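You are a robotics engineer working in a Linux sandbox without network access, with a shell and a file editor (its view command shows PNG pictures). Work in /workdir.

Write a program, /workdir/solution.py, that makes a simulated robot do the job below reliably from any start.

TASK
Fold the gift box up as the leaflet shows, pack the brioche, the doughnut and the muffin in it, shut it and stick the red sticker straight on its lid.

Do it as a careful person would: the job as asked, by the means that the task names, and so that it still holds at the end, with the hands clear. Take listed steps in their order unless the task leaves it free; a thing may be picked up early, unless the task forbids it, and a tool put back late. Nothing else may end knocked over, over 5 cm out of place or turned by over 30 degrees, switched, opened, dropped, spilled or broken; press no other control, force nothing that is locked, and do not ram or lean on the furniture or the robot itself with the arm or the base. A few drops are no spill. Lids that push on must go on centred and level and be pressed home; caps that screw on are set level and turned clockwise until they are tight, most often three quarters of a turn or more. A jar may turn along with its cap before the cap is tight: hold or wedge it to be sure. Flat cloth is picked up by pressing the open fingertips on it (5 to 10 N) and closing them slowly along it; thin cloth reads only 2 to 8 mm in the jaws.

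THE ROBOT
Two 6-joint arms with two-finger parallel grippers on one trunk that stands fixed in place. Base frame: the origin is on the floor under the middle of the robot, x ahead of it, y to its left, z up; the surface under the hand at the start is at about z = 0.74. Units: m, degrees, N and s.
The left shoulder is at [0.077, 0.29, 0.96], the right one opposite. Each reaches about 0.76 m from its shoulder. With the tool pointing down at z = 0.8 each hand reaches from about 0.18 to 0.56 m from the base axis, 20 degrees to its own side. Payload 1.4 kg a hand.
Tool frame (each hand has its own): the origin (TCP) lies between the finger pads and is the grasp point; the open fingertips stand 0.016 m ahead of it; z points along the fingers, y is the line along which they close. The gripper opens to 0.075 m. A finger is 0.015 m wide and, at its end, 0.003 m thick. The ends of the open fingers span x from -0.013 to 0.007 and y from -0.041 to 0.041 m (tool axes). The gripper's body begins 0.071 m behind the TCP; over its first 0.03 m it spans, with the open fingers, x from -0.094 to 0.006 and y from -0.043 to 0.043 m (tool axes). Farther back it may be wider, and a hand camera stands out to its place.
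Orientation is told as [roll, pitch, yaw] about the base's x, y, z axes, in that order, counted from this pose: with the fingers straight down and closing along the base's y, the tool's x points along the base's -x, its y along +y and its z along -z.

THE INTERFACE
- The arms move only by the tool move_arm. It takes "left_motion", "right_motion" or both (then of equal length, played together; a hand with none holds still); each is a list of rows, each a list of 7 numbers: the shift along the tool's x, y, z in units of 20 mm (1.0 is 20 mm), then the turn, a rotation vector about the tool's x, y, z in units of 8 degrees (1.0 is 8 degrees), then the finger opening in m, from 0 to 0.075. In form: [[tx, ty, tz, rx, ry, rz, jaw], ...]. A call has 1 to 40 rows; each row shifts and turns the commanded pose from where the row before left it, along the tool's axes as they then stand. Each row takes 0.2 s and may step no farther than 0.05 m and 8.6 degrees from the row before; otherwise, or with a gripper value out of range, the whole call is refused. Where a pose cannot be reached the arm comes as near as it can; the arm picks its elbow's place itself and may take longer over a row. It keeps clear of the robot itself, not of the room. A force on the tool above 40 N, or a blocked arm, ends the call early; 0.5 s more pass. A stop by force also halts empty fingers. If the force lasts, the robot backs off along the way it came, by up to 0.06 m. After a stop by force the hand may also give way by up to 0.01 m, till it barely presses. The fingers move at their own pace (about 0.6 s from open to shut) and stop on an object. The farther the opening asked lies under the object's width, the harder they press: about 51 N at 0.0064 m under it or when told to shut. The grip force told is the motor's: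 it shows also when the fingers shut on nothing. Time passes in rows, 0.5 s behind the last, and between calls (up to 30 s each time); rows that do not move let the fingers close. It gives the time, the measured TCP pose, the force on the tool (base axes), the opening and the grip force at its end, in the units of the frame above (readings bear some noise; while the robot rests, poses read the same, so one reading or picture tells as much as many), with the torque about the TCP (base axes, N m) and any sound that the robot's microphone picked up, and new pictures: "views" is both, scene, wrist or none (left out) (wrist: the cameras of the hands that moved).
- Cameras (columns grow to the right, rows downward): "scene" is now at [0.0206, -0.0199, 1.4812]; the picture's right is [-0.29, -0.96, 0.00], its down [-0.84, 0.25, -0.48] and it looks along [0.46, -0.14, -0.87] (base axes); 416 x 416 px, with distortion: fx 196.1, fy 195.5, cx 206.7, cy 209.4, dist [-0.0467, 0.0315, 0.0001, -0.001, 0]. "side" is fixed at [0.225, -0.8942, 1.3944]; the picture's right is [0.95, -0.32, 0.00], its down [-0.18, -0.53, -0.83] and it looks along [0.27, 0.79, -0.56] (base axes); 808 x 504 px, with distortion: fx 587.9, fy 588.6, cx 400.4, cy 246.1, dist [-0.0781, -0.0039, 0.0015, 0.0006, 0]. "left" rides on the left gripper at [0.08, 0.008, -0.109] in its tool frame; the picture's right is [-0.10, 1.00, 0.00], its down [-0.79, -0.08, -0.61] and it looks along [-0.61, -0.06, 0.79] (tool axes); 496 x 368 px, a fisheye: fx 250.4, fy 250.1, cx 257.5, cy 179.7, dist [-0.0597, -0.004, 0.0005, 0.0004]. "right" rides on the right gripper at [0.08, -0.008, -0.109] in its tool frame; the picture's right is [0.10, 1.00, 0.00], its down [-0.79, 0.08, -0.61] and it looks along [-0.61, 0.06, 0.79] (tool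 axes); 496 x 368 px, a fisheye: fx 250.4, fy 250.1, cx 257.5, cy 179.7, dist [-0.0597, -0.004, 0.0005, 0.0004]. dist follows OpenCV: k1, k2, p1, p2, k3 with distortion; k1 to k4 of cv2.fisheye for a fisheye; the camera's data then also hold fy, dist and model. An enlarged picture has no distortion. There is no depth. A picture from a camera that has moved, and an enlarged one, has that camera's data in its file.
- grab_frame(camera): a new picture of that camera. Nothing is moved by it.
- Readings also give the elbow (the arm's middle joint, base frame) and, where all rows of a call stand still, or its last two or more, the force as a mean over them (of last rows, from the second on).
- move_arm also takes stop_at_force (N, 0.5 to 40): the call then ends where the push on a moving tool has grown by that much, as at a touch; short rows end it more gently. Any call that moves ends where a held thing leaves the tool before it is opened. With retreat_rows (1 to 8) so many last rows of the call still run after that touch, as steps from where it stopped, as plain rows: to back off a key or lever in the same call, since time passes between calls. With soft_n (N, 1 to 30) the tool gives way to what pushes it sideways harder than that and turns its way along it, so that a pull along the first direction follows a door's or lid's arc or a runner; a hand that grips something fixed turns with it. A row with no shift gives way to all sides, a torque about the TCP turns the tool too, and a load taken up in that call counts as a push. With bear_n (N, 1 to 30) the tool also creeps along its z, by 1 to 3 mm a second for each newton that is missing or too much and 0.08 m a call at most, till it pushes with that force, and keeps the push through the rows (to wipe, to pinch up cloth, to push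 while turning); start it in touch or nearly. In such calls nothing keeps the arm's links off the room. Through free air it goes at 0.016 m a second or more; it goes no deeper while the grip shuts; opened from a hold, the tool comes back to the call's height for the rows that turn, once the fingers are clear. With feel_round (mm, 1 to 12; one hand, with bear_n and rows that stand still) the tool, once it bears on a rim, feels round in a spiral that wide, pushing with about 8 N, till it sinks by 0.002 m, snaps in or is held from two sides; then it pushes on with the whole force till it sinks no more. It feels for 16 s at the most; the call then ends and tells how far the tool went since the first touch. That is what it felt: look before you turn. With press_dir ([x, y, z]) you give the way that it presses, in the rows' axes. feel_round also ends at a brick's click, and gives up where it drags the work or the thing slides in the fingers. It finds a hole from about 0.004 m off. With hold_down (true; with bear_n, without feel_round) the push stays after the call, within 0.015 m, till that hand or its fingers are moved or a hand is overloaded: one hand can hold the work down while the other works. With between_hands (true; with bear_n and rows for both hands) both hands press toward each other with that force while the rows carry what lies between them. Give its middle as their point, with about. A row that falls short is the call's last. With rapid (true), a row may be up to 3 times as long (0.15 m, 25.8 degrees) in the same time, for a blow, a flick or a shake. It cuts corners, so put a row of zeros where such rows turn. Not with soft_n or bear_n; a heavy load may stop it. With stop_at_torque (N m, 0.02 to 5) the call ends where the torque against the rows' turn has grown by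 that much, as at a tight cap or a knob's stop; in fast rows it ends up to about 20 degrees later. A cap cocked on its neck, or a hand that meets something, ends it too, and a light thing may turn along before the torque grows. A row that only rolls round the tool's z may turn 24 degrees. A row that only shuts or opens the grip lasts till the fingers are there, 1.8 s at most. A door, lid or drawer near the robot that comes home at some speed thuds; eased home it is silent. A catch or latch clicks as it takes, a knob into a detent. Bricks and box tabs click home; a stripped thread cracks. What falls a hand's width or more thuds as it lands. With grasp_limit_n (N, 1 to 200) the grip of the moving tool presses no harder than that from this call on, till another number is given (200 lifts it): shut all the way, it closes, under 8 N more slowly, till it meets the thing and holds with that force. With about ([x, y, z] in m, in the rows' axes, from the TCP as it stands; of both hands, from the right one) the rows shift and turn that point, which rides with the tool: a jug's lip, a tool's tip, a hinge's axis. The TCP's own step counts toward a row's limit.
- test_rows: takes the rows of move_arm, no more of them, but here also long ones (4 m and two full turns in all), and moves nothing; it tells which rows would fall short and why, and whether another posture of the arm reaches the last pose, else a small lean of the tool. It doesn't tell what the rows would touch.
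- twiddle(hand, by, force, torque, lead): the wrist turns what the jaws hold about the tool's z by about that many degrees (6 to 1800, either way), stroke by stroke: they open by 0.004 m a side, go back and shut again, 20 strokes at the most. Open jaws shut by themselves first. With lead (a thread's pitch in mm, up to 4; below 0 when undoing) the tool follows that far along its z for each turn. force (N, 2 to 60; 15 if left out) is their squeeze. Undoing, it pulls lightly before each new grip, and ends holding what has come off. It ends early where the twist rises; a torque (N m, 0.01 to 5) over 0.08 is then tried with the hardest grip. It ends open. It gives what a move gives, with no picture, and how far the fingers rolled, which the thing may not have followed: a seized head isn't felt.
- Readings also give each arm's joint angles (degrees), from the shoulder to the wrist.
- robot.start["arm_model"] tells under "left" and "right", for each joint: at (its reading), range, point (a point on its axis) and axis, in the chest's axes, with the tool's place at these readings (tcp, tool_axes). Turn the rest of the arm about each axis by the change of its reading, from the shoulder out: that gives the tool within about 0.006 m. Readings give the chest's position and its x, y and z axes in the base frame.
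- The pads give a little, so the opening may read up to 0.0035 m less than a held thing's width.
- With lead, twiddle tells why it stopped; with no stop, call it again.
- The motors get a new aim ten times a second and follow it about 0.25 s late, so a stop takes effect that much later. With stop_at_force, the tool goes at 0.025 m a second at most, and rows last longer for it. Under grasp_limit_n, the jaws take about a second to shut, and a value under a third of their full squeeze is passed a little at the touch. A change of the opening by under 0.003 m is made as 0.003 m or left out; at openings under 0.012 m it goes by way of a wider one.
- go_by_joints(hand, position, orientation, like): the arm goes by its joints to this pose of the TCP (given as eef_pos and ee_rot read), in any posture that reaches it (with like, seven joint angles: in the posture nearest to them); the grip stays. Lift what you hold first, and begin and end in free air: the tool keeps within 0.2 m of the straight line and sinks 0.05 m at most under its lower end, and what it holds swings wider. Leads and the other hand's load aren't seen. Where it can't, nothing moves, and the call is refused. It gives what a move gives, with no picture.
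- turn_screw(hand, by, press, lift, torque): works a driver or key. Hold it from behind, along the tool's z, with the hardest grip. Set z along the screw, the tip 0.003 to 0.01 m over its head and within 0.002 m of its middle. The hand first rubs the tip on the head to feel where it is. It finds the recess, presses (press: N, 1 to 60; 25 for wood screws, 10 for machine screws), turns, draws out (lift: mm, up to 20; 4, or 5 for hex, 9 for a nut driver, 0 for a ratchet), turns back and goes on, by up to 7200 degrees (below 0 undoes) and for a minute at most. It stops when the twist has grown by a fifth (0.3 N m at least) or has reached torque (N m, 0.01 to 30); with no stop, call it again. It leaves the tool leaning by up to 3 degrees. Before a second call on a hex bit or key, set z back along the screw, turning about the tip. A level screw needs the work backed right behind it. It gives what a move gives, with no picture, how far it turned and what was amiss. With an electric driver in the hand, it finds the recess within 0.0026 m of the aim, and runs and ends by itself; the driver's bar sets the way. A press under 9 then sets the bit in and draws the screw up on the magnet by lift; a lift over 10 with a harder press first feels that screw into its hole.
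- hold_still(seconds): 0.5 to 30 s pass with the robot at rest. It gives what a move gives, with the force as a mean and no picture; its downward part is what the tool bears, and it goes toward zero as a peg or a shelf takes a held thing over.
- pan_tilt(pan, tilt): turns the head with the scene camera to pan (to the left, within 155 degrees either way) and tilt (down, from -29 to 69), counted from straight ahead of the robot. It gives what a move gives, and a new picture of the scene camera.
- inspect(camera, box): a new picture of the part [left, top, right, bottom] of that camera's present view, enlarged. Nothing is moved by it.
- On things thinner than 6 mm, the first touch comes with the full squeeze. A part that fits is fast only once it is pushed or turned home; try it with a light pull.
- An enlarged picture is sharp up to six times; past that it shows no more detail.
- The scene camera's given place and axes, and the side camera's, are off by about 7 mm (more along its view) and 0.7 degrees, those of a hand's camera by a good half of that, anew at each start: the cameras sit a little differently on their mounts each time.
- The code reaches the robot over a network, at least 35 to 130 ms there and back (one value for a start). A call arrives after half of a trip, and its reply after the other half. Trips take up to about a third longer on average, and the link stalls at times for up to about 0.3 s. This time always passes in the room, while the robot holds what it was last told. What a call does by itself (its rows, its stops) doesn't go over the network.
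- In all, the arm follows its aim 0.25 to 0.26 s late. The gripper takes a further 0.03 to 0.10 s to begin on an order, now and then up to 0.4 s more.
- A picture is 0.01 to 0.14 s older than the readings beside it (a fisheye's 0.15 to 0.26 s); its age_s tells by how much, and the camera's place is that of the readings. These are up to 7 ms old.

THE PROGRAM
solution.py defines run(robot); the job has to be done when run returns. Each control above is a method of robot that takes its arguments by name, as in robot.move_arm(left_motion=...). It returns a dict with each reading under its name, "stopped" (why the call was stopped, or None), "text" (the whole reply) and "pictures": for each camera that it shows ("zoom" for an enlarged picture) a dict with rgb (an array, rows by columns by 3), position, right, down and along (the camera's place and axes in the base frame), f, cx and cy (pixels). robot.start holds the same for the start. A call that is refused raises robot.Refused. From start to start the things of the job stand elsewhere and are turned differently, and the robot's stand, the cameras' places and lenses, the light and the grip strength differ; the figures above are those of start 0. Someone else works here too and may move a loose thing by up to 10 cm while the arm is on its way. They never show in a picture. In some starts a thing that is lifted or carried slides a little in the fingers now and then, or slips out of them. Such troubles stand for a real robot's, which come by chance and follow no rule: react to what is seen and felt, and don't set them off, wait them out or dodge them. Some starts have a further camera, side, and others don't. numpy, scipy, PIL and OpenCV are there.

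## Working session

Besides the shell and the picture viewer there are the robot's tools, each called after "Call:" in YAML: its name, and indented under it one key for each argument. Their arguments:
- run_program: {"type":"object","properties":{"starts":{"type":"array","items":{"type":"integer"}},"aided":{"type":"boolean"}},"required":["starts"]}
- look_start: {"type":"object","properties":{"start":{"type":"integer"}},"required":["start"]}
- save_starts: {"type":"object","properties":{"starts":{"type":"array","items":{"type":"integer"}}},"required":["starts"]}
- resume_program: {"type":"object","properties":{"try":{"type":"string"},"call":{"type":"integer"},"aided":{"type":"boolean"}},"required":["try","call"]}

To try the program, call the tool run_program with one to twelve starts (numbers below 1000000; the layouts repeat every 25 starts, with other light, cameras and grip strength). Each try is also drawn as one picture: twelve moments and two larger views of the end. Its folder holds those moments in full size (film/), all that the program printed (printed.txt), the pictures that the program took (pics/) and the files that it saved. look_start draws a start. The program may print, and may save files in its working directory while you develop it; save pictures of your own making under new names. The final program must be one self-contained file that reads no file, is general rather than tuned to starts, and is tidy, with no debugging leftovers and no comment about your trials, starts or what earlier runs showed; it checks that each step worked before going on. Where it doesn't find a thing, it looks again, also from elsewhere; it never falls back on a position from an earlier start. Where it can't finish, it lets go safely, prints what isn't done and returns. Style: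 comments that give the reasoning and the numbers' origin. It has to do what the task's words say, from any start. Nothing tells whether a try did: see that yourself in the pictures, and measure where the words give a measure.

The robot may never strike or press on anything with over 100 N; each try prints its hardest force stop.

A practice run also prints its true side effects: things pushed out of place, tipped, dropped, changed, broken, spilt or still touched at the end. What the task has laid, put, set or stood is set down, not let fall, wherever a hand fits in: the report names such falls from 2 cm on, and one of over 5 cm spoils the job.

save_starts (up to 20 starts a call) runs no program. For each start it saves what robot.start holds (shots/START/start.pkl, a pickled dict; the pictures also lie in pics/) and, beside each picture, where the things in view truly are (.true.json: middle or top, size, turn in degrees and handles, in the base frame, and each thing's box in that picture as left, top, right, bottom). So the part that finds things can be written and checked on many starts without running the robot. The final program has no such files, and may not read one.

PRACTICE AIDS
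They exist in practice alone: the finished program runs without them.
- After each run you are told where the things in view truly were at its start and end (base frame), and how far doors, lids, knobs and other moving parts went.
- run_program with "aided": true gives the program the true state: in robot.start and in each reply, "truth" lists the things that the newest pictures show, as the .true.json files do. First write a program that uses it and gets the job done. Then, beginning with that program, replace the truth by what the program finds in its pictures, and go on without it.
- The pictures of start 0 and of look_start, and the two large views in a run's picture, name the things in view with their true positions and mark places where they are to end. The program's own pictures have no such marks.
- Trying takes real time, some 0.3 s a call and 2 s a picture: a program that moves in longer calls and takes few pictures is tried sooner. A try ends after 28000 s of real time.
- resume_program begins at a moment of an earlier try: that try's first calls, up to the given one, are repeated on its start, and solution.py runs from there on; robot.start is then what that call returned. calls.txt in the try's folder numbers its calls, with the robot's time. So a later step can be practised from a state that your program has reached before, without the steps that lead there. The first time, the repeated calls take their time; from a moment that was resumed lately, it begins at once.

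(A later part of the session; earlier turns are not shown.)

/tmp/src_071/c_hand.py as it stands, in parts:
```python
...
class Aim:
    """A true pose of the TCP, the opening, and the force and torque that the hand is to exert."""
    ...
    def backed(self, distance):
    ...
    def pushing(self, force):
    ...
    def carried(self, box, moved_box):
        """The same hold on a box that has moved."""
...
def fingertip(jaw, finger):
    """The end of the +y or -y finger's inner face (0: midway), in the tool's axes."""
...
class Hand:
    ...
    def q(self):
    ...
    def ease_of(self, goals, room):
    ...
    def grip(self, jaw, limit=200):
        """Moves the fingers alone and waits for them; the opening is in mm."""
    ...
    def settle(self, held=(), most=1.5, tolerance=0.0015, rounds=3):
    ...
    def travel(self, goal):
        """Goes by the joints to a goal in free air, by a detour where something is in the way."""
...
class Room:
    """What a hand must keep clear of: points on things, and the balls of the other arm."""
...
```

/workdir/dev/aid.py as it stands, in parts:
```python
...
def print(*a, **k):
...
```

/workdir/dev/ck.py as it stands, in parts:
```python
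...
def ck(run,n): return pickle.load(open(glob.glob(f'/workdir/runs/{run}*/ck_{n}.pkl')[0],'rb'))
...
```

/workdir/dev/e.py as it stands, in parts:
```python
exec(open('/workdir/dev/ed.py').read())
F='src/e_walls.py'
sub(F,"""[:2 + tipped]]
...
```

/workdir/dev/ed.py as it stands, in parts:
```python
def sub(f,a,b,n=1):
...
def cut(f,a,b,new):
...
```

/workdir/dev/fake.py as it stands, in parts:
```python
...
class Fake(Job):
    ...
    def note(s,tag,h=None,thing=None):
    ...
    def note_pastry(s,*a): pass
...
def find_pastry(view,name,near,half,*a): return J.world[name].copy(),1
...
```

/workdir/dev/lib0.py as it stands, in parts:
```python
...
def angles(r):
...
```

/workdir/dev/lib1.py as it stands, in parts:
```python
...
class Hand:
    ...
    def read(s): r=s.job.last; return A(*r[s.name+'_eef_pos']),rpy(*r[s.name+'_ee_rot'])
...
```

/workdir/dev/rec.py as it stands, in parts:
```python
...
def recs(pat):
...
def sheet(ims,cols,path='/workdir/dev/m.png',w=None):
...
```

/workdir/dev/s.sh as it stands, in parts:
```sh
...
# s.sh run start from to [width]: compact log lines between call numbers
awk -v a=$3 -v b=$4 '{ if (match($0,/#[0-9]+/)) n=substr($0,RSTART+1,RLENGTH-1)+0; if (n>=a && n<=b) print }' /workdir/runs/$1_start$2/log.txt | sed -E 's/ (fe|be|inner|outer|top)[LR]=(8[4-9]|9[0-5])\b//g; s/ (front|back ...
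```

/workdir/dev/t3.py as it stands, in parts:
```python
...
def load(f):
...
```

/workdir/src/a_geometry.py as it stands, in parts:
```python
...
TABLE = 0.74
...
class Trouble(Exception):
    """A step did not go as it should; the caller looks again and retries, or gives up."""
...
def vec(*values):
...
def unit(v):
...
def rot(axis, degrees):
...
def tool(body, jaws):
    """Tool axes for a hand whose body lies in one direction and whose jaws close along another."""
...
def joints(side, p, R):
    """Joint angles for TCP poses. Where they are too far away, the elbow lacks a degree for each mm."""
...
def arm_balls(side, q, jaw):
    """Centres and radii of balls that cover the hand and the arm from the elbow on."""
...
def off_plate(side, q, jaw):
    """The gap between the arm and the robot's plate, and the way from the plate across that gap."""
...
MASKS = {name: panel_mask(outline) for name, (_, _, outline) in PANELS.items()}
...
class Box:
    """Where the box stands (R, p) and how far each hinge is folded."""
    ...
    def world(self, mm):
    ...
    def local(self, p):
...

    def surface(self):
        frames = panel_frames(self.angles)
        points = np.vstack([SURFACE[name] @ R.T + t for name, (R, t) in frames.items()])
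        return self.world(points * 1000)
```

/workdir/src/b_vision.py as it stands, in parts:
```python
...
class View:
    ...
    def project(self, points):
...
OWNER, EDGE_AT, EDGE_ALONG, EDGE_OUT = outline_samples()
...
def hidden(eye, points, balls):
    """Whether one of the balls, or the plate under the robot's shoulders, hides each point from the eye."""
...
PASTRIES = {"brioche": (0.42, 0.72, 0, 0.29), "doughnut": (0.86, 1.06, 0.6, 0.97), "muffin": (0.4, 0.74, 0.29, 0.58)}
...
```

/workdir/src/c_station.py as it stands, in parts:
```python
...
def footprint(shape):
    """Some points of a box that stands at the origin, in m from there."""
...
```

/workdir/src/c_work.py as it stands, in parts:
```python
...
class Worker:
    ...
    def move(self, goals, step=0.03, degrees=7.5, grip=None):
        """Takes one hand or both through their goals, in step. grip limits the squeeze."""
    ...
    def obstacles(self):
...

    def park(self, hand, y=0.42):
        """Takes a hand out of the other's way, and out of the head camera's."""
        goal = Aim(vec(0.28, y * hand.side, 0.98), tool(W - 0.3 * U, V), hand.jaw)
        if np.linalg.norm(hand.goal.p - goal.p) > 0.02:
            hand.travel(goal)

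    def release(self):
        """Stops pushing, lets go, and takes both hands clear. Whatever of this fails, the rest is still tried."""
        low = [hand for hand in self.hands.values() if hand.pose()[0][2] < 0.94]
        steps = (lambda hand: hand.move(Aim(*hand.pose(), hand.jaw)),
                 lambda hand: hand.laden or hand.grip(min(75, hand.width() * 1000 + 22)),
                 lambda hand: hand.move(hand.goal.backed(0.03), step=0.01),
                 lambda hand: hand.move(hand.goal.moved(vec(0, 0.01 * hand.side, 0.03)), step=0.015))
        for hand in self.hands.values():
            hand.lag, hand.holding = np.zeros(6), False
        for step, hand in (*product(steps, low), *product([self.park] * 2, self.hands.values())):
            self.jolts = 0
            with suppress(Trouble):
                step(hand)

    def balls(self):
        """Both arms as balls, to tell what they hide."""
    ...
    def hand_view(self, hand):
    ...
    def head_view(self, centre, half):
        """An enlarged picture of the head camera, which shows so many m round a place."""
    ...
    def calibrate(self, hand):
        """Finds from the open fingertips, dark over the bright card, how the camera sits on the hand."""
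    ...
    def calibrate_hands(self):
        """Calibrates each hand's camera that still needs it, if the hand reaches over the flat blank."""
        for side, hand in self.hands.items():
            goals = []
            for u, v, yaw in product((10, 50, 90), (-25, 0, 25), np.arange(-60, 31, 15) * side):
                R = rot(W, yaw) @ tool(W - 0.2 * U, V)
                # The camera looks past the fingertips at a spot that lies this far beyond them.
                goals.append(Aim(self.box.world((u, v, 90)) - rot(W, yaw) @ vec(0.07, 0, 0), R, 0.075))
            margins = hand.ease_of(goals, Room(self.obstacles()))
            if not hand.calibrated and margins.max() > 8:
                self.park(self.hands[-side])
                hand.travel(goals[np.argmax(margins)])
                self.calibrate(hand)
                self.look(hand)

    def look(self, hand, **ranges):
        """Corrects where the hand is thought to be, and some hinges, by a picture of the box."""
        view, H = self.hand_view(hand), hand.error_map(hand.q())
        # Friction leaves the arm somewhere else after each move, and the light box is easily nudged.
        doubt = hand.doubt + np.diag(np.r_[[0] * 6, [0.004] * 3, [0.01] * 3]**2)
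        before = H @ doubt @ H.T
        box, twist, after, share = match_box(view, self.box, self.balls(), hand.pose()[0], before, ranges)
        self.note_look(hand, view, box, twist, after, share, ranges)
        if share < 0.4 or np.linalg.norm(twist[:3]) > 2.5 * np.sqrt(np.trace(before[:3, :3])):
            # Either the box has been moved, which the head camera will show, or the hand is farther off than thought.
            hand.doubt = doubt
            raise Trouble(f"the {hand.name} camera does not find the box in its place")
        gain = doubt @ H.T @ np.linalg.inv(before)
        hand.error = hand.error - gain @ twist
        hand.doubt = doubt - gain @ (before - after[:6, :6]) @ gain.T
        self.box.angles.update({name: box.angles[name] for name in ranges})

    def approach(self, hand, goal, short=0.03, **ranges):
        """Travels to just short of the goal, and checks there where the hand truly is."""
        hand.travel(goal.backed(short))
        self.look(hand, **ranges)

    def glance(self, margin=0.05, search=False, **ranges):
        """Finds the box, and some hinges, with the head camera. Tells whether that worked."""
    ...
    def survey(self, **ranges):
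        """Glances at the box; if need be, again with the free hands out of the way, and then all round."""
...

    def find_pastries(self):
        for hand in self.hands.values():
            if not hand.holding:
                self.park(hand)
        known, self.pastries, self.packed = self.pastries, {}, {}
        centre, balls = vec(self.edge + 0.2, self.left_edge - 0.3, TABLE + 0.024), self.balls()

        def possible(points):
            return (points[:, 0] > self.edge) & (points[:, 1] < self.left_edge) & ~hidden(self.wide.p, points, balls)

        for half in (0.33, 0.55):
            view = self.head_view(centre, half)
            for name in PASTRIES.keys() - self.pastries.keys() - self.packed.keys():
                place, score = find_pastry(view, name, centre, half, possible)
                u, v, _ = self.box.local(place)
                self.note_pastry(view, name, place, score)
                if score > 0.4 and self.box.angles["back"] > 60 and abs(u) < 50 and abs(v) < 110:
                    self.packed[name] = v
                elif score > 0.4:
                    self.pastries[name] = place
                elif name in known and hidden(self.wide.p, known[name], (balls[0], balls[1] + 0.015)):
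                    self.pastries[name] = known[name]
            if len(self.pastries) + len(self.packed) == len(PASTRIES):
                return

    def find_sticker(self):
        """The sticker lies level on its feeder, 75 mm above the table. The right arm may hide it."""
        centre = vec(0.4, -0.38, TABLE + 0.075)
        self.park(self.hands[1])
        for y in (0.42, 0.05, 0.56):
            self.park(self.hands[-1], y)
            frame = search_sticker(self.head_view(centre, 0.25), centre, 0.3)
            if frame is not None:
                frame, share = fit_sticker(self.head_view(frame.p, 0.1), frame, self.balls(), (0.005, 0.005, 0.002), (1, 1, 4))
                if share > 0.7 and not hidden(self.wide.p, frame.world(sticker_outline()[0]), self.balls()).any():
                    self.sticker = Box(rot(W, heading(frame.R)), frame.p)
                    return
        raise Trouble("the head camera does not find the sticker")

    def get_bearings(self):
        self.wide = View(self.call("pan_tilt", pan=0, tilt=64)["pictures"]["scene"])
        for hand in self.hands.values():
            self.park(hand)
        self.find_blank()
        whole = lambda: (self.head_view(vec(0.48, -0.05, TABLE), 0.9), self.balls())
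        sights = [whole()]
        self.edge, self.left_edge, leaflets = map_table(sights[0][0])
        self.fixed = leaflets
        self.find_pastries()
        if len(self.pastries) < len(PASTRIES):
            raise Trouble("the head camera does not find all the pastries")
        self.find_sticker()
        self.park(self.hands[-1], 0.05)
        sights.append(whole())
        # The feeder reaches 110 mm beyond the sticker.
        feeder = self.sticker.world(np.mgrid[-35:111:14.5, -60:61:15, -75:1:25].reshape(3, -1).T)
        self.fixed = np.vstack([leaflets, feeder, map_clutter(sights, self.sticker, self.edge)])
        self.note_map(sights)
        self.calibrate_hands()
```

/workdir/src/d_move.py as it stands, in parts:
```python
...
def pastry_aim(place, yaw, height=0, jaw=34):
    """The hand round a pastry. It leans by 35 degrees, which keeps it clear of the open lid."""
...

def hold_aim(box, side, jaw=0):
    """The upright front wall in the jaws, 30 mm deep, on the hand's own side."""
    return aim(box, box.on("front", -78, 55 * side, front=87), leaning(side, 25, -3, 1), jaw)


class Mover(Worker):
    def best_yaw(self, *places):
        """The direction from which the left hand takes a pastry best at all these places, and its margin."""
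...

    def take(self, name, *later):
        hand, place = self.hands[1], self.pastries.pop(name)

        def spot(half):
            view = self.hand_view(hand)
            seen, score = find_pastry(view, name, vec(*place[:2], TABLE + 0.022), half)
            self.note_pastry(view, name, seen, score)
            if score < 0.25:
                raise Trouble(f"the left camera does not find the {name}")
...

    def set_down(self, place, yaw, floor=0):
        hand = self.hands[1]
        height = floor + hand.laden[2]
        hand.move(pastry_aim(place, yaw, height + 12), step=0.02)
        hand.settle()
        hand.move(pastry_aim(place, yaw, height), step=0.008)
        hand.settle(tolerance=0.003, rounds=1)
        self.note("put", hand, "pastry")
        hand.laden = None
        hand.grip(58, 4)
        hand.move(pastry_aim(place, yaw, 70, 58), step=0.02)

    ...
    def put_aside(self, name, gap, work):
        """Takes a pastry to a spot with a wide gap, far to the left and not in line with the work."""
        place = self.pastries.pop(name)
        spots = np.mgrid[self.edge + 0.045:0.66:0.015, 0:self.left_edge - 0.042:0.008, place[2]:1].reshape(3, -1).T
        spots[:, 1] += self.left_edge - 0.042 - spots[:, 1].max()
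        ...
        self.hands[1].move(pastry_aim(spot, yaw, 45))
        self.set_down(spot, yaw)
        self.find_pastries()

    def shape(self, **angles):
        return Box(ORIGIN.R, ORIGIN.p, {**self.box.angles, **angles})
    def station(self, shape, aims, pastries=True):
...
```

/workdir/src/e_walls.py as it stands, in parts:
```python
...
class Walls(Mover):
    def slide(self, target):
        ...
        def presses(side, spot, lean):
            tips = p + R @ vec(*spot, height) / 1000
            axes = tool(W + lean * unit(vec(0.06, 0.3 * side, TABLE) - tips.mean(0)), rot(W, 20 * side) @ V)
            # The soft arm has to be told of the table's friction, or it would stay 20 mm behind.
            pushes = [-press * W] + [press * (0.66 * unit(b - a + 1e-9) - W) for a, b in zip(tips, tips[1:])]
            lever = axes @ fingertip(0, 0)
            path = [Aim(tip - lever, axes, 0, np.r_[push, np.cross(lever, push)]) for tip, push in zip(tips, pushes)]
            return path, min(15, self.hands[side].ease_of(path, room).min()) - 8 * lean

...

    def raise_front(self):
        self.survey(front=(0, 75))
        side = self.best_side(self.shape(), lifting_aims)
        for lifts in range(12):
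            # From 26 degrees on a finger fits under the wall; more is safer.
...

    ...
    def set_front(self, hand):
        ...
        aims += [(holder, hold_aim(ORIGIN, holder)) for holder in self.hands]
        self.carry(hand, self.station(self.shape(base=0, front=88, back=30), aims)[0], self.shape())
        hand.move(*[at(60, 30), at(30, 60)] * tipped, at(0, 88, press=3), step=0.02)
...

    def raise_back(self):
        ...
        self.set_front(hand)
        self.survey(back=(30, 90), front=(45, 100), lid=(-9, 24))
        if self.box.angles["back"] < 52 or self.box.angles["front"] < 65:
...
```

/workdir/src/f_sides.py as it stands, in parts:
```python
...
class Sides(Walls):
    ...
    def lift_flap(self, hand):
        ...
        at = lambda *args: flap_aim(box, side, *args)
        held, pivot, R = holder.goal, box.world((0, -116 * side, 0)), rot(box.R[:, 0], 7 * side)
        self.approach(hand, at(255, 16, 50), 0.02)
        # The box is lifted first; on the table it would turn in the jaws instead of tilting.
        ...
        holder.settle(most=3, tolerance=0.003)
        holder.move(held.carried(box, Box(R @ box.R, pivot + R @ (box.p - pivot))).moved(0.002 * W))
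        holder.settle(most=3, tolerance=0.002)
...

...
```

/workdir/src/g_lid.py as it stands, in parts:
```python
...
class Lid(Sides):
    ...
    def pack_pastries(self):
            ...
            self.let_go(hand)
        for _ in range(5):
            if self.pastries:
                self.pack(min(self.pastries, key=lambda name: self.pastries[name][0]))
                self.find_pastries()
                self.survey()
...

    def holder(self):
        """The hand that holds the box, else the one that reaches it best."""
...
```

```bash
cd /workdir && ls shots | sort -n | tr '\n' ' '; cat > /tmp/ov.py <<'E'
import json,glob,sys,re
import numpy as np
src=open('/workdir/src/a_geometry.py').read(); exec(src)
for n in range(25):
    th={}
    for f in glob.glob(f'/workdir/shots/{n}/**/*.true.json',recursive=True):
        d=json.load(open(f))
        for t in (d if isinstance(d,list) else d.get('things',d.get('truth',[]))): th[t['name']]=t
    if 'gift box' not in th: print(n,'?'); continue
    t=th['gift box']; B=Box(rot(W,t['yaw']+90),vec(*t['centre'][:2],TABLE))
    out=[]
    for p in ('brioche','doughnut','muffin'):
        if p not in th: out.append(p+'?'); continue
        c=vec(*th[p]['centre']); l=B.local(c); best=(999,None)
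        for name,m in MASKS.items():
            pts=np.argwhere(m)/2-275; d=np.linalg.norm(pts-l[:2],axis=1).min(); best=min(best,(d,name))
        if best[0]<45: out.append(f"{p} uv=({l[0]:.0f},{l[1]:.0f}) z={c[2]:.4f} d={best[0]:.0f} {best[1]} tilt={th[p].get('tilt')} size={th[p].get('size')}")
    if out: print(n,*out,sep='\n   ')
E
python3 /tmp/ov.py
```

```text
0 1 2 3 4 5 6 7 8 9 10 11 12 13 14 15 16 17 18 19 20 21 22 23 24 3
   brioche uv=(304,61) z=0.7570 d=44 tuck tilt=None size=None
   doughnut uv=(293,-29) z=0.7580 d=33 tuck tilt=None size=None
   muffin uv=(276,-117) z=0.7580 d=30 tuck tilt=None size=None
4
   brioche uv=(-10,273) z=0.7570 d=41 inner_left tilt=None size=None
   doughnut uv=(79,254) z=0.7580 d=39 inner_left tilt=None size=None
6
   doughnut uv=(41,273) z=0.7580 d=41 inner_left tilt=None size=None
9
   doughnut uv=(-152,92) z=0.7580 d=44 front tilt=None size=None
   muffin uv=(-88,153) z=0.7600 d=0 front_ear_left tilt=None size=None
10
   brioche uv=(-35,268) z=0.7570 d=36 inner_left tilt=None size=None
   doughnut uv=(55,257) z=0.7580 d=26 inner_left tilt=None size=None
17
   brioche uv=(16,262) z=0.7570 d=30 inner_left tilt=None size=None
20
   doughnut uv=(231,136) z=0.7580 d=32 tuck tilt=None size=None
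   muffin uv=(284,64) z=0.7580 d=24 tuck tilt=None size=None
22
   brioche uv=(18,229) z=0.7570 d=0 inner_left tilt=None size=None
23
   brioche uv=(223,-103) z=0.7590 d=0 tuck tilt=None size=None
   doughnut uv=(150,-155) z=0.7610 d=1 wing_right tilt=None size=None
   muffin uv=(74,-207) z=0.7580 d=26 inner_right tilt=None size=None
24
   brioche uv=(-42,204) z=0.7570 d=0 inner_left tilt=None size=None
   doughnut uv=(49,214) z=0.7580 d=1 inner_left tilt=None size=None
```

```bash
cd /workdir && grep -h -E 'taken|put err' runs/072_start24/log.txt runs/072_start23/log.txt runs/0[67]*_start22/log.txt | sed -E 's/^#([0-9]+) [0-9]+s/\1/; s/ tNone//; s/ +/ /g' | cut -c1-140 | head -40; cat dev/rec.py; sed -n 280,296p src/b_vision.py; ls runs | tail -32 | tr '\n' ' '
```

```text
32 taken muffin -15 0 err[0 0 -2] w=32.7 F[-1 -1 0] box[0 0 1] -1 t0 | muffin inhand[-3 -1 -1] onbox[137 219 18] 
40 put err[2 -1 0] w=32.7 F[3 0 0] box[0 0 1] -1 t0 | muffin inhand[-4 -1 -2] onbox[172 296 19] 
58 taken doughnut 0 6 err[1 0 0] w=32.3 F[1 -1 -1] box[0 0 1] 0 t0 | doughn inhand[-20 1 -8] onbox[50 210 19] 
63 put err[2 0 0] w=32.3 F[0 0 1] box[2 0 1] 0 t0 | doughn inhand[-47 -69 -8] onbox[49 214 19] 
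75 taken brioche 0 6 err[0 0 -2] w=33.3 F[1 -1 0] box[1 1 1] -0 t0 | brioch inhand[1 -2 -7] onbox[-40 204 18] 
80 put err[1 1 -1] w=33.1 F[0 0 1] box[13 74 1] -18 t0 | brioch inhand[-52 -1 -8] onbox[-41 204 18] 
298 taken doughnut -30 6 err[1 1 0] w=32.5 F[3 1 0] box[0 0 1] -0 t0 | doughn inhand[-17 8 -8] onbox[39 212 19] 
306 put err[-1 0 -4] w=32.3 F[1 1 0] box[0 0 1] -0 t0 | muffin inhand[-1 69 -5] onbox[-26 336 18] 
318 taken brioche -30 6 err[0 0 -3] w=34.0 F[0 0 1] box[1 1 1] -0 t0 | brioch inhand[6 -6 -6] onbox[-39 206 18] 
322 put err[0 -1 -2] w=34.0 F[-3 -1 0] box[19 70 1] -12 t0 | brioch inhand[4 -5 -6] onbox[-39 206 19] 
551 taken muffin -30 0 err[-1 0 -5] w=33.8 F[1 0 0] box[1 -1 1] -1 t0 | muffin inhand[-3 -5 2] onbox[232 148 18] 
558 put err[2 -1 0] w=33.6 F[0 1 0] box[1 -2 1] -1 t0 | muffin inhand[1 -5 -1] onbox[-3 -70 22] 
29 taken muffin 0 6 err[-1 1 -1] w=32.5 F[0 0 1] box[0 0 1] -0 t0 | muffin inhand[-2 -1 -8] onbox[72 -204 18] 
34 put err[-1 0 0] w=32.5 F[2 1 1] box[0 0 1] -0 t0 | muffin inhand[-3 -2 -9] onbox[-45 -378 18] 
47 taken doughnut -60 6 err[1 0 -1] w=32.2 F[-1 0 1] box[0 0 1] -0 t0 | doughn inhand[-5 13 -6] onbox[151 -154 20] 
53 put err[-1 -1 2] w=35.0 F[0 0 1] box[1 2 1] -0 t0 | brioch inhand[35 -74 -10] onbox[225 -103 19] 
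65 taken brioche -60 6 err[0 1 0] w=33.8 F[0 0 1] box[0 0 1] -0 t0 | brioch inhand[-2 5 -8] onbox[225 -103 19] 
72 put err[-1 -1 0] w=33.8 F[1 0 1] box[82 -33 1] -3 t0 | brioch inhand[-2 5 -8] onbox[224 -102 19] 
128 taken doughnut 30 6 err[-1 -1 0] w=35.0 F[-1 0 0] box[-1 -1 1] -0 t0 | doughn inhand[-19 -12 -7] onbox[149 -154 20] 
133 put err[0 0 0] w=35.0 F[0 0 0] box[-1 -1 1] -0 t0 | muffin inhand[102 -1 -9] onbox[-106 -353 18] 
147 taken brioche -60 6 err[-1 0 -2] w=32.5 F[-1 2 0] box[1 1 1] -0 t0 | brioch inhand[-2 2 -6] onbox[225 -102 19] 
155 put err[-1 -3 1] w=32.5 F[-2 -2 0] box[-25 -48 1] -66 t0 | brioch inhand[-3 2 -7] onbox[225 -98 21] 
exec(open('/workdir/dev/ck.py').read())
def recs(pat):
    for d in sorted(glob.glob(f'/workdir/runs/{pat}*')):
        try: f=open(d+'/recs.pkl','rb')
        except FileNotFoundError: continue
        while True:
            try: r=pickle.load(f)
            except EOFError: break
            r['data']['rgb']=cv2.imdecode(np.frombuffer(r['data']['png'],np.uint8),1)
            v=View(r['data']); v.p,v.R=r['p'],r['R']; r['view']=v; r['run']=d.split('/')[-1]; r['box']=Box(*r['box']); yield r
def draw(view,box,balls,col=(0,255,0),im=None,scale=2):
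    im=cv2.resize(view.rgb,None,fx=scale,fy=scale) if im is None else im
    e=Edges(view,box,balls,0.002)
    for p in (view.project(e.points)+.5)*scale-.5: cv2.circle(im,(int(p[0]),int(p[1])),1,col,-1)
    return im
def sheet(ims,cols,path='/workdir/dev/m.png',w=None):
    w=w or ims[0].shape[1]; ims=[cv2.resize(i,(w,int(i.shape[0]*w/i.shape[1])),interpolation=cv2.INTER_AREA) for i in ims]; h=max(i.shape[0] for i in ims)
    ims=[np.pad(i,((0,h-i.shape[0]),(0,0),(0,0))) for i in ims]+[np.zeros((h,w,3),np.uint8)]*(-len(ims)%cols)
    cv2.imwrite(path,np.vstack([np.hstack(ims[k:k+cols]) for k in range(0,len(ims),cols)])[...,::-1])
def tb(r):
    t=r['tbox']; R,b=rot(W,t['yaw']+90),t['tilt'] if t['tilt']>8 else 0
    return Box(R,vec(*t['centre'][:2],TABLE)-R[:,0]*.052*(1-cos(b)),{**r['true'],'base':-b,'back':r['true'].get('back',0)-b})
    r, g, b = np.moveaxis(cv2.GaussianBlur(rgb, (0, 0), 1), -1, 0)
    g_low, g_high, b_low, b_high = PASTRIES[name]
    mask = (g > g_low * r) & (g < g_high * r) & (b > b_low * r) & (b < b_high * r)
    if name == "doughnut":
        # The robot's own parts can have its hue, but are darker.
        mask &= g > 0.9 * np.median(g)
    if possible:
        mask[mask] = possible(points[mask])
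    radius = np.hypot(*np.mgrid[-20:21, -20:21]) * 2
    disc, ring = radius < 20, (radius > 32) & (radius < 41)
    score = cv2.filter2D(mask.astype(np.float32), -1, disc / disc.sum() - 2 * ring / ring.sum())[20:-20, 20:-20]
    place = points[20:-20, 20:-20][np.unravel_index(score.argmax(), score.shape)]
    for _ in range(2 * int(score.max() > 0)):
        place = points[mask & (np.linalg.norm(points - place, axis=-1) < 0.033)].mean(0)
    return place, score.max()


062_start10 062_start14 062_start16 062_start18 062_start21 062_start4 063_start9 064_start4 065_start4 066_start4 067_start4 068_start18 069_start0 069_start10 069_start14 069_start16 069_start21 069_start23 069_start4 069_start9 070_start21 071_start9 072_start12 072_start14 072_start16 072_start19 072_start2 072_start20 072_start23 072_start24 072_start4 072_start9 grep: runs/0[67]*_start22/log.txt: No such file or directory
```

```bash
cd /workdir && cat dev/ck.py; cat > /tmp/pp.py <<'E'
exec(open('/workdir/dev/rec.py').read())
import json
ims=[]
for run in ('072_start24','072_start23','072_start9','072_start20','072_start4','069_start23','069_start9'):
    n=int(run.split('start')[1]); th={}
    for f in glob.glob(f'/workdir/shots/{n}/**/*.true.json',recursive=True):
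        d=json.load(open(f))
        for t in (d if isinstance(d,list) else d.get('things',d.get('truth',[]))): th[t['name']]=t
    t=th['gift box']; T=Box(rot(W,t['yaw']+90),vec(*t['centre'][:2],TABLE)); out=[]
    for r in recs(run):
        if r['run']!=run: continue
        if r['count']>60: break
        if r['kind'] in PASTRIES:
            e=r['box'].R@(r['box'].local(r['place'])-T.local(vec(*th[r['kind']]['centre'])))
            hand='dist' in r['data'] and r['data'].get('model')=='fisheye'
            if np.abs(e[:2]).max()<40: out.append(f"{'H' if hand else 's'}{r['count']}{r['kind'][0]}({e[0]:.0f},{e[1]:.0f})")
            if hand and run in('072_start24','072_start9','072_start23') and np.abs(e[:2]).max()>9 and np.abs(e[:2]).max()<40:
                v=r['view']; im=v.rgb.copy(); q=v.project(r['place']); cv2.circle(im,(int(q[0]),int(q[1])),3,(0,0,255),-1)
                rr,g,b=np.moveaxis(im.astype(float),-1,0); gl,gh,bl,bh=PASTRIES[r['kind']]; m=(g>gl*rr)&(g<gh*rr)&(b>bl*rr)&(b<bh*rr)
                cs=cv2.findContours(m.astype(np.uint8),cv2.RETR_LIST,cv2.CHAIN_APPROX_NONE)[0]; cv2.drawContours(im,cs,-1,(0,255,255),1); ims.append(im[40:330,100:400])
    print(run,*out)
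sheet(ims[:6],3)
E
python3 /tmp/pp.py
```

```text
import sys,pickle,glob
sys.path.insert(0,'/workdir')
exec(''.join(open(f).read() for f in sorted(glob.glob('/workdir/src/[a-z]_*.py'))))
np.set_printoptions(precision=1,suppress=True,linewidth=200)
def ck(run,n): return pickle.load(open(glob.glob(f'/workdir/runs/{run}*/ck_{n}.pkl')[0],'rb'))
def job(run,n):
    def unpack(v):
        if isinstance(v,tuple) and len(v)==2 and isinstance(v[0],str) and v[0][0]=='@':
            o=object.__new__(globals()[v[0][1:]]); o.__dict__.update(v[1]); return o
        return v
    d,hands=ck(run,n); J=object.__new__(Job); J.__dict__.update({k:unpack(v) for k,v in d.items()}); J.hands={}; J.note=lambda *a:print('   ',a[0])
    for s,h in hands.items():
        H=object.__new__(Hand); H.__dict__.update({k:unpack(v) for k,v in h.items()}); H.job=J; J.hands[s]=H
    return J
072_start24 s7b(-1,-1) s7d(-1,-3) s7m(-4,-1) H24m(6,-2) H29m(5,-2) s45b(-1,-1) s45d(-1,-3) H48d(12,-1) H53d(19,-5)
072_start23 s7m(-4,0) s7d(-1,-1) s7b(-2,-0) H24m(3,-0) H26m(3,-1) s39d(-1,-1) s39b(-2,-0) H42d(3,-6) H45d(6,-14) s57d(-3,-1) s57b(-4,-0) H60b(1,-1)
072_start9 s7d(-4,-3) s7b(-4,-3) s7m(-4,1) H24m(11,5) H27m(14,4) s43d(-7,29) s43b(-4,-3)
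072_start20 s7m(-5,1) s7b(-3,-2) s7d(-3,-3) H24m(-2,5) H29m(0,4) s45b(-3,-2) s45d(-2,-3) H48d(0,-1) H51d(-8,6)
072_start4 s7b(-4,-1) s7d(-5,-2) s7m(-5,1)
069_start23 s7d(-1,-1) s7b(-2,-1) s7m(-5,-0) H24m(4,0) H27m(8,-3) s44d(-1,-1) s44b(-2,-0) H46d(4,-7) H49d(7,-16)
069_start9 s7b(-4,-4) s7m(-3,1) s7d(-6,-5) H24m(8,2) H29m(12,1) s44b(-4,-3) s44d(-7,27)
```

View /workdir/dev/m.png

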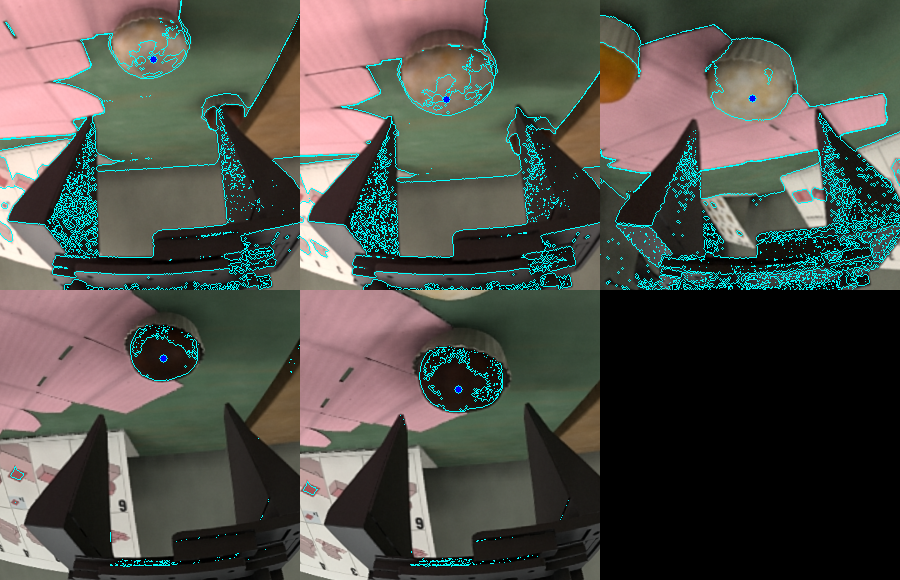

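```bash
cd /workdir && grep -h -i 'leant' runs/072_start14/log.txt | head -2 | cut -c1-420; grep -h -i -o '.\{80\}leant.\{200\}' runs/072_start14/*.txt | head -2; cat dev/ed.py; cp -r src /tmp/src_072b; cat > /tmp/e1.py <<'E'
exec(open('/workdir/dev/ed.py').read())
# --- box turned about a line
sub('a_geometry.py','''    def surface(self):
''','''    def turned(self, axis, at, degrees):
        """The box turned about a line, given in its own axes."""
        R, pivot = rot(self.R @ axis, degrees), self.world(at)
        return Box(R @ self.R, pivot + R @ (self.p - pivot), self.angles)

    def surface(self):
''')
sub('f_sides.py','''        held, pivot, R = holder.goal, box.world((0, -116 * side, 0)), rot(box.R[:, 0], 7 * side)
''','''        held = holder.goal
''')
sub('f_sides.py','''held.carried(box, Box(R @ box.R, pivot + R @ (box.p - pivot))).moved''','''held.carried(box, box.turned(U, (0, -116 * side, 0), 7 * side)).moved''')
# --- park / swing out
cut('c_work.py','    def park(self, hand, y=0.42):','    def release(self):','''    def park(self, hand, swing=0):
        """Takes a hand out of the other's way, and out of the head camera's; swing turns it farther out."""
        shoulder, R = vec(0.06, 0.3 * hand.side, 0.98), rot(W, swing * hand.side)
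        goal = Aim(shoulder + R @ vec(0.22, 0.12 * hand.side, swing / 1500), R @ tool(W - 0.3 * U, V), hand.jaw)
        if np.linalg.norm(hand.goal.p - goal.p) > 0.02:
            hand.travel(goal)

''')
sub('c_work.py','''        for y in (0.42, 0.05, 0.56):
            self.park(self.hands[-1], y)
''','''        for swing in (0, 55, -70):
            self.park(self.hands[-1], swing)
''')
sub('c_work.py','''        self.park(self.hands[-1], 0.05)
''','''        self.park(self.hands[-1], 55)
''')
sub('c_work.py','''                self.calibrate(hand)
                self.look(hand)
''','''                self.calibrate(hand)
                self.look(hand)
                self.park(hand)
''')
# --- look: confirm a large error by the head camera
sub('c_work.py','''        if share < 0.4 or np.linalg.norm(twist[:3]) > 2.5 * np.sqrt(np.trace(before[:3, :3])):
            # Either the box has been moved, which the head camera will show, or the hand is farther off than thought.
            hand.doubt = doubt
''','''        # Either the box has been moved, which the head camera will show, or the hand is farther off than thought.
        far = np.linalg.norm(twist[:3]) > 2.5 * np.sqrt(np.trace(before[:3, :3]))
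        if share < 0.4 or far and not (share > 0.6 and self.in_place()):
            hand.doubt = doubt
''')
sub('c_work.py','''    def approach(self, hand''','''    def in_place(self):
        """Whether the head camera sees the box where it is thought to be."""
        thought = self.box
        found = self.glance()
        seen, self.box = self.box, thought
        return found and np.abs(seen.surface() - thought.surface()).max() < 0.007

    def approach(self, hand''')
# --- pastries that are hidden stay where they were; lost ones are searched for with the hand
sub('c_work.py','''                elif name in known and hidden(self.wide.p, known[name], (balls[0], balls[1] + 0.015)):
                    self.pastries[name] = known[name]
            if len(self.pastries) + len(self.packed) == len(PASTRIES):
                return
''','''            if not self.missing():
                return
        # An arm or the open lid may hide a pastry; the hand's camera checks its place before it is taken.
        self.pastries.update({name: known[name] for name in self.missing() & known.keys()})

    def missing(self):
        return PASTRIES.keys() - self.pastries.keys() - self.packed.keys()

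    def search_pastries(self):
        """Looks with the left hand's camera for the pastries that the head camera has lost."""
        hand = self.hands[1]
        for x, y in product((0.14, 0.3), (0.15, 0.35)):
            spot = vec(self.edge + x, self.left_edge - y, TABLE + 0.022)
            goal = Aim(spot + vec(-0.08, 0, 0.21), tool(W - 0.5 * U, V), hand.jaw)
            if self.missing() and hand.ease_of([goal], self.room(hand))[0] > 0:
                hand.travel(goal)
                view = self.hand_view(hand)
                for name in self.missing():
                    self.file_pastry(view, name, spot, 0.16, self.balls())
        self.park(hand)
''')
cut('c_work.py','    def find_pastries(self):','            if not self.missing():','''    def file_pastry(self, view, name, near, half, balls):
        """Looks for a pastry in a picture, and keeps where it is, on the table or in the box."""
        def possible(points):
            return (points[:, 0] > self.edge) & (points[:, 1] < self.left_edge) & ~hidden(view.p, points, balls)

        place, score = find_pastry(view, name, near, half, possible)
        u, v, _ = self.box.local(place)
        self.note_pastry(view, name, place, score)
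        if score > 0.4 and self.box.angles["back"] > 60 and abs(u) < 50 and abs(v) < 110:
            self.packed[name] = v
        elif score > 0.4:
            self.pastries[name] = place

    def find_pastries(self):
        for hand in self.hands.values():
            if not hand.holding:
                self.park(hand)
        known, self.pastries, self.packed = self.pastries, {}, {}
        centre = vec(self.edge + 0.2, self.left_edge - 0.3, TABLE + 0.024)
        for half in (0.33, 0.55):
            view = self.head_view(centre, half)
            for name in self.missing():
                self.file_pastry(view, name, centre, half, self.balls())
''')
sub('c_work.py','''        if len(self.pastries) < len(PASTRIES):
            raise Trouble("the head camera does not find all the pastries")
''','''        self.search_pastries()
        if self.missing():
            raise Trouble("not found: " + ", ".join(self.missing()))
''')
sub('g_lid.py','''        for _ in range(5):
            if self.pastries:
''','''        for _ in range(5):
            self.search_pastries()
            if self.pastries:
''')
# --- set_front
sub('e_walls.py','''self.station(self.shape(base=0, front=88, back=30), aims)''','''self.station(self.shape(base=0, front=88, back=0), aims)''')
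sub('e_walls.py','''        self.survey(back=(30, 90), front=(45, 100), lid=(-9, 24))''','''        self.survey(back=(0, 90), front=(45, 100), lid=(-9, 24))''')
# --- fingertip pressing on card, shared by slide and the pin for pastries
sub('d_move.py','''def hold_aim(''','''def press_aim(side, tip, towards, lean, push):
    """Shut fingers that push at a point of the table. They lean to the shoulder as it lies from towards."""
    R = tool(W + lean * unit(vec(0.06, 0.3 * side, TABLE) - towards), rot(W, 20 * side) @ V)
    lever = R @ fingertip(0, 0)
    return Aim(tip - lever, R, 0, np.r_[push, np.cross(lever, push)])


def hold_aim(''')
sub('e_walls.py','''            axes = tool(W + lean * unit(vec(0.06, 0.3 * side, TABLE) - tips.mean(0)), rot(W, 20 * side) @ V)
''','')
sub('e_walls.py','''            lever = axes @ fingertip(0, 0)
            path = [Aim(tip - lever, axes, 0, np.r_[push, np.cross(lever, push)]) for tip, push in zip(tips, pushes)]
''','''            path = [press_aim(side, tip, tips.mean(0), lean, push) for tip, push in zip(tips, pushes)]
''')
cut('d_move.py','    def take(self, name, *later):','    def set_down(','''    def off_card(self, places):
        """How far the middle of a pastry's foot is from the card."""
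        return cKDTree(self.box.surface()).query(places - 0.022 * W)[0]

    def grasp(self, name, yaw_for):
        """Closes the left hand round a pastry; yaw_for gives the hand's direction for a place."""
        hand, place = self.hands[1], self.pastries.pop(name)

        def spot(half):
            view = self.hand_view(hand)
            seen, score = find_pastry(view, name, vec(*place[:2], TABLE + 0.022), half)
            self.note_pastry(view, name, seen, score)
            if score < 0.25:
                raise Trouble(f"the left camera does not find the {name}")
            return seen

        for _ in range(3):
            yaw = yaw_for(place)
            hand.travel(pastry_aim(place, yaw, 60, 72))
            seen = spot(0.11)
            if np.linalg.norm(seen - place) < 0.03:
                break
            place = seen
        # The card's glow changes a pastry's colours from close by, so there the card itself is the landmark.
        by_card = self.off_card(place) < 0.045
        if by_card:
            self.look(hand)
        hand.move(pastry_aim(place if by_card else seen, yaw, 28, 72))
        hand.settle()
        if not by_card:
            place = seen
            place = spot(0.02)
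        # Fingers that reach down to the table would pinch the card along with the pastry.
        high = 5 * by_card
        hand.move(pastry_aim(place, yaw, 28, 72), pastry_aim(place, yaw, high, 72), step=0.012)
        hand.settle()
        # A pastry of 50 mm pushes back with about 1 N at 34 mm, far under what dents it.
        hand.grip(34, 4)
        hand.laden = place, yaw, high
        self.note(f"taken {name} {yaw} {high}", hand, name)

    def take(self, name, *later):
        hand = self.hands[1]
        self.grasp(name, lambda place: self.best_yaw(place, *later)[0])
        hand.move(pastry_aim(*hand.laden[:2], 45), step=0.012)
        return hand.laden[1]

    def pull_free(self, name):
        """A pastry that stands on the blank clings to it. So the right hand holds the blank down,
        in line with the pull, while the left hand draws the pastry off along its jaws."""
        hand, other, place = self.hands[1], self.hands[-1], self.pastries.pop(name)
        room, ways = Room(self.obstacles()), []
        self.pastries[name] = place
        for yaw in range(-90, 46, 15):
            line = place + np.arange(0, 0.11, 0.005)[:, None] * (rot(W, yaw) @ V)
            free = (self.off_card(line) > 0.04) & (line[:, 1] < self.left_edge - 0.035) & (line[:, 0] > self.edge + 0.035)
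            margin = hand.ease_of([pastry_aim(p, yaw, 5, 70) for p in (place, line[free.argmax()])], room).min()
            ways.append((min(margin, 8) - free.argmax() - 99 * (not free.any()), yaw, line[free.argmax()] - place))
        _, yaw, way = max(ways, key=itemgetter(0))
        start = pastry_aim(place, yaw, 5, 72)
        room = Room(self.obstacles(), arm_balls(1, joints(1, start.p, start.R), start.jaw))
        spots = self.box.surface()[::7]
        spots = spots[cKDTree(footprint(self.shape())[:len(OWNER) // 5]).query(self.box.local(spots) / 1000)[0] > 0.014]
        margins = other.ease_of([press_aim(-1, spot, spot, 0.4, 0 * W) for spot in spots], room)
        spot = spots[np.argmax(np.minimum(margins, 15) - 100 * np.abs(np.cross(spots - place, rot(W, yaw) @ V)[:, 2]))]
        self.note(f"pull {name} yaw {yaw} way {way * 1000} pin {self.box.local(spot)} {margins.max():.0f}")
        pin = press_aim(-1, spot, spot, 0.4, -12 * W)
        self.approach(other, pin.backed(0), 0.025)
        other.move(pin.backed(0.006), pin.backed(0), pin, step=0.01)
        self.grasp(name, lambda place: yaw)
        place, _, high = hand.laden
        hand.move(pastry_aim(place + way, yaw, high).pushing(2 * unit(way + 1e-9)), step=0.005)
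        hand.settle(tolerance=0.003)
        self.note("pulled", hand, name)
        hand.laden = None
        hand.grip(62, 4)
        hand.move(pastry_aim(place + way, yaw, 70, 62), step=0.02)
        other.move(pin.backed(0), pin.backed(0.04), step=0.015)
        self.find_pastries()
        self.survey()

''')
sub('d_move.py','''        self.set_down(spot, yaw)
        self.find_pastries()
''','''        self.set_down(spot, yaw)
        self.pastries[name] = spot
        self.find_pastries()
''')
sub('e_walls.py','''        self.survey(front=(0, 75))
        side = self.best_side''','''        self.survey(front=(0, 75))
        self.clear_blank()
        side = self.best_side''')
sub('e_walls.py','''    def raise_front(self):''','''    def clear_blank(self):
        self.find_pastries()
        for _ in range(6):
            on_it = [name for name, place in self.pastries.items() if self.off_card(place) < 0.02]
            if not on_it:
                return
            self.pull_free(max(on_it, key=lambda name: self.pastries[name][1]))
        raise Trouble("a pastry clings to the blank")

    def raise_front(self):''')
E
python3 /tmp/e1.py && cat > /tmp/t1.py <<'E'
exec(open('/workdir/dev/ck.py').read())
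for sw in (0,55,-70):
    R=rot(W,-sw); p=vec(.06,-.3,.98)+R@vec(.22,-.12,sw/1500); Rr=R@tool(W-.3*U,V); q=joints(-1,p,Rr); c,r=arm_balls(-1,q,.075)
    eye=vec(.02,-.02,1.48); g=np.mgrid[.2:.71:.05,-.95:-.24:.05,.76:1].reshape(3,-1).T
    print(sw,p,q,off_plate(-1,q,.075)[0]*1000, c.min(0)*1000,c.max(0)*1000)
    for row in hidden(eye,g,(c,r+.015)).reshape(11,-1): print(''.join('.#'[int(h)] for h in row))
E
python3 /tmp/t1.py
```

```text
#301   !! ['the right forearm leant on something, up to 20 N']
#302   !! ['the right forearm leant on something, up to 22 N']
def sub(f,a,b,n=1):
    f=f if '/' in f else '/workdir/src/'+f+'.py'
    s=open(f).read(); assert s.count(a)>=1,(f,a); assert n==0 or s.count(a)==n,(f,a,s.count(a)); open(f,'w').write(s.replace(a,b))
def cut(f,a,b,new):
    "replace from the start of a up to (not including) b"
    f=f if '/' in f else '/workdir/src/'+f+'.py'
    s=open(f).read(); assert s.count(a)==1,(f,a,s.count(a)); i=s.index(a); j=len(s) if b is None else s.index(b,i+1); open(f,'w').write(s[:i]+new+s[j:])Traceback (most recent call last):
  File "/tmp/e1.py", line 3, in <module>
    sub('a_geometry.py','''    def surface(self):
    ~~~^^^^^^^^^^^^^^^^^^^^^^^^^^^^^^^^^^^^^^^^^^
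    ''','''    def turned(self, axis, at, degrees):
    ^^^^^^^^^^^^^^^^^^^^^^^^^^^^^^^^^^^^^^^^^^^^^^^
    ...<4 lines>...
        def surface(self):
        ^^^^^^^^^^^^^^^^^^
    ''')
    ^^^^
  File "<string>", line 3, in sub
FileNotFoundError: [Errno 2] No such file or directory: '/workdir/src/a_geometry.py.py'
python3.13: can't open file '/tmp/t1.py': [Errno 2] No such file or directory
```

```bash
cd /workdir && sed -i "s#'/workdir/src/'+f+'.py'#'/workdir/src/'+f.removesuffix('.py')+'.py'#" dev/ed.py && python3 /tmp/e1.py; grep -c -i leant runs/06[2-9]*/log.txt runs/07*/log.txt | grep -v ':0'; cat > /tmp/t1.py <<'E'
exec(open('/workdir/dev/ck.py').read())
for sw in (0,55,-70):
    R=rot(W,-sw); p=vec(.06,-.3,.98)+R@vec(.22,-.12,sw/1500); Rr=R@tool(W-.3*U,V); q=joints(-1,p,Rr); c,r=arm_balls(-1,q,.075)
    eye=vec(.02,-.02,1.48); g=np.mgrid[.2:.71:.05,-.95:-.24:.05,.76:1].reshape(3,-1).T
    print(sw,p*1000,q,off_plate(-1,q,.075)[0]*1000, c.min(0)*1000,c.max(0)*1000)
    for row in hidden(eye,g,(c,r+.015)).reshape(11,-1): print(''.join('.#'[int(h)] for h in row))
E
python3 /tmp/t1.py
```

```text
runs/062_start10/log.txt:5
runs/062_start21/log.txt:5
runs/062_start4/log.txt:4
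runs/069_start10/log.txt:3
runs/069_start9/log.txt:12
runs/072_start14/log.txt:25
runs/072_start2/log.txt:4
runs/072_start20/log.txt:3
runs/072_start24/log.txt:7
runs/072_start9/log.txt:8
0 [ 280. -420.  980.] [-29.2  -9.9 112.9  62.3  81.9 -28.2] 147.34848892070806 [  38.  -465.5  969.2] [ 342.5 -287.7 1223.5]
###############
#######........
######.........
######.........
#########......
#########......
#########......
########.......
########.......
######.........
###............
55 [  87.9 -549.  1016.7] [-84.2  -9.2 103.9  70.6  81.9 -28.2] 161.39261063716017 [  18.7 -626.3 1005.8] [ 161.  -278.  1260.2]
###############
#######........
##.............
...............
...............
...............
...............
...............
...............
...............
...............
-70 [ 248.  -134.3  933.3] [ 40.8  -9.  122.8  51.6  81.9 -28.2] 65.19613760673022 [  43.8 -314.   922.5] [ 312.1  -60.1 1220.7]
###############
###########....
.############.#
...############
...############
.....##########
......#########
........#######
.........######
..........#####
...........##..
```

```bash
cd /workdir && for r in 069_start10 069_start9 072_start2 072_start20 072_start24 072_start9; do echo == $r; grep -i -B1 leant runs/$r/log.txt | grep -v '^--' | sed -E 's/ err.*//; s/ +/ /g' | cut -c1-110 | awk '!s[substr($0,index($0," "),34)]++' | head -6; done
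```

```text
== 069_start10
#246 388s down
#247 !! ['the right forearm leant on something, up to 8 N']
#248 396s over
== 069_start9
#408 606s rocked -20
#409 !! ['the left forearm leant on something, up to 14 N']
#409 607s rocked -25
#411 !! ["left hand out of reach, approached as far as the arm can: row 1 (row 1: the arm can't take that pose
#412 !! ['left hand out of reach, approached as far as the arm can: row 1 (row 1: the arm would meet the other
 at send:1014 < move:987 < move:784 < grip:795 < lock_side:1789 < build_side:1827 < build_sides:1850 front=91 
== 072_start2
#290 468s down
#291 !! ['the right forearm leant on something, up to 18 N']
#293 477s over
== 072_start20
#259 398s down
#260 !! ['the left forearm leant on something, up to 5 N']
#261 405s over
== 072_start24
#277 399s down
#278 !! ['the right forearm leant on something, up to 8 N']
#410 594s rocked -20
#411 !! ['the left forearm leant on something, up to 8 N']
#411 595s rocked -25
== 072_start9
#399 !! ["left hand out of reach, approached as far as the arm can: row 1 (row 1: the arm can't take that pose
#400 !! ['the left forearm leant on something, up to 7 N']
#408 632s rocked -20
#409 633s rocked -25
#412 !! ['left hand out of reach, approached as far as the arm can: row 1 (row 1: the arm would meet the other
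```

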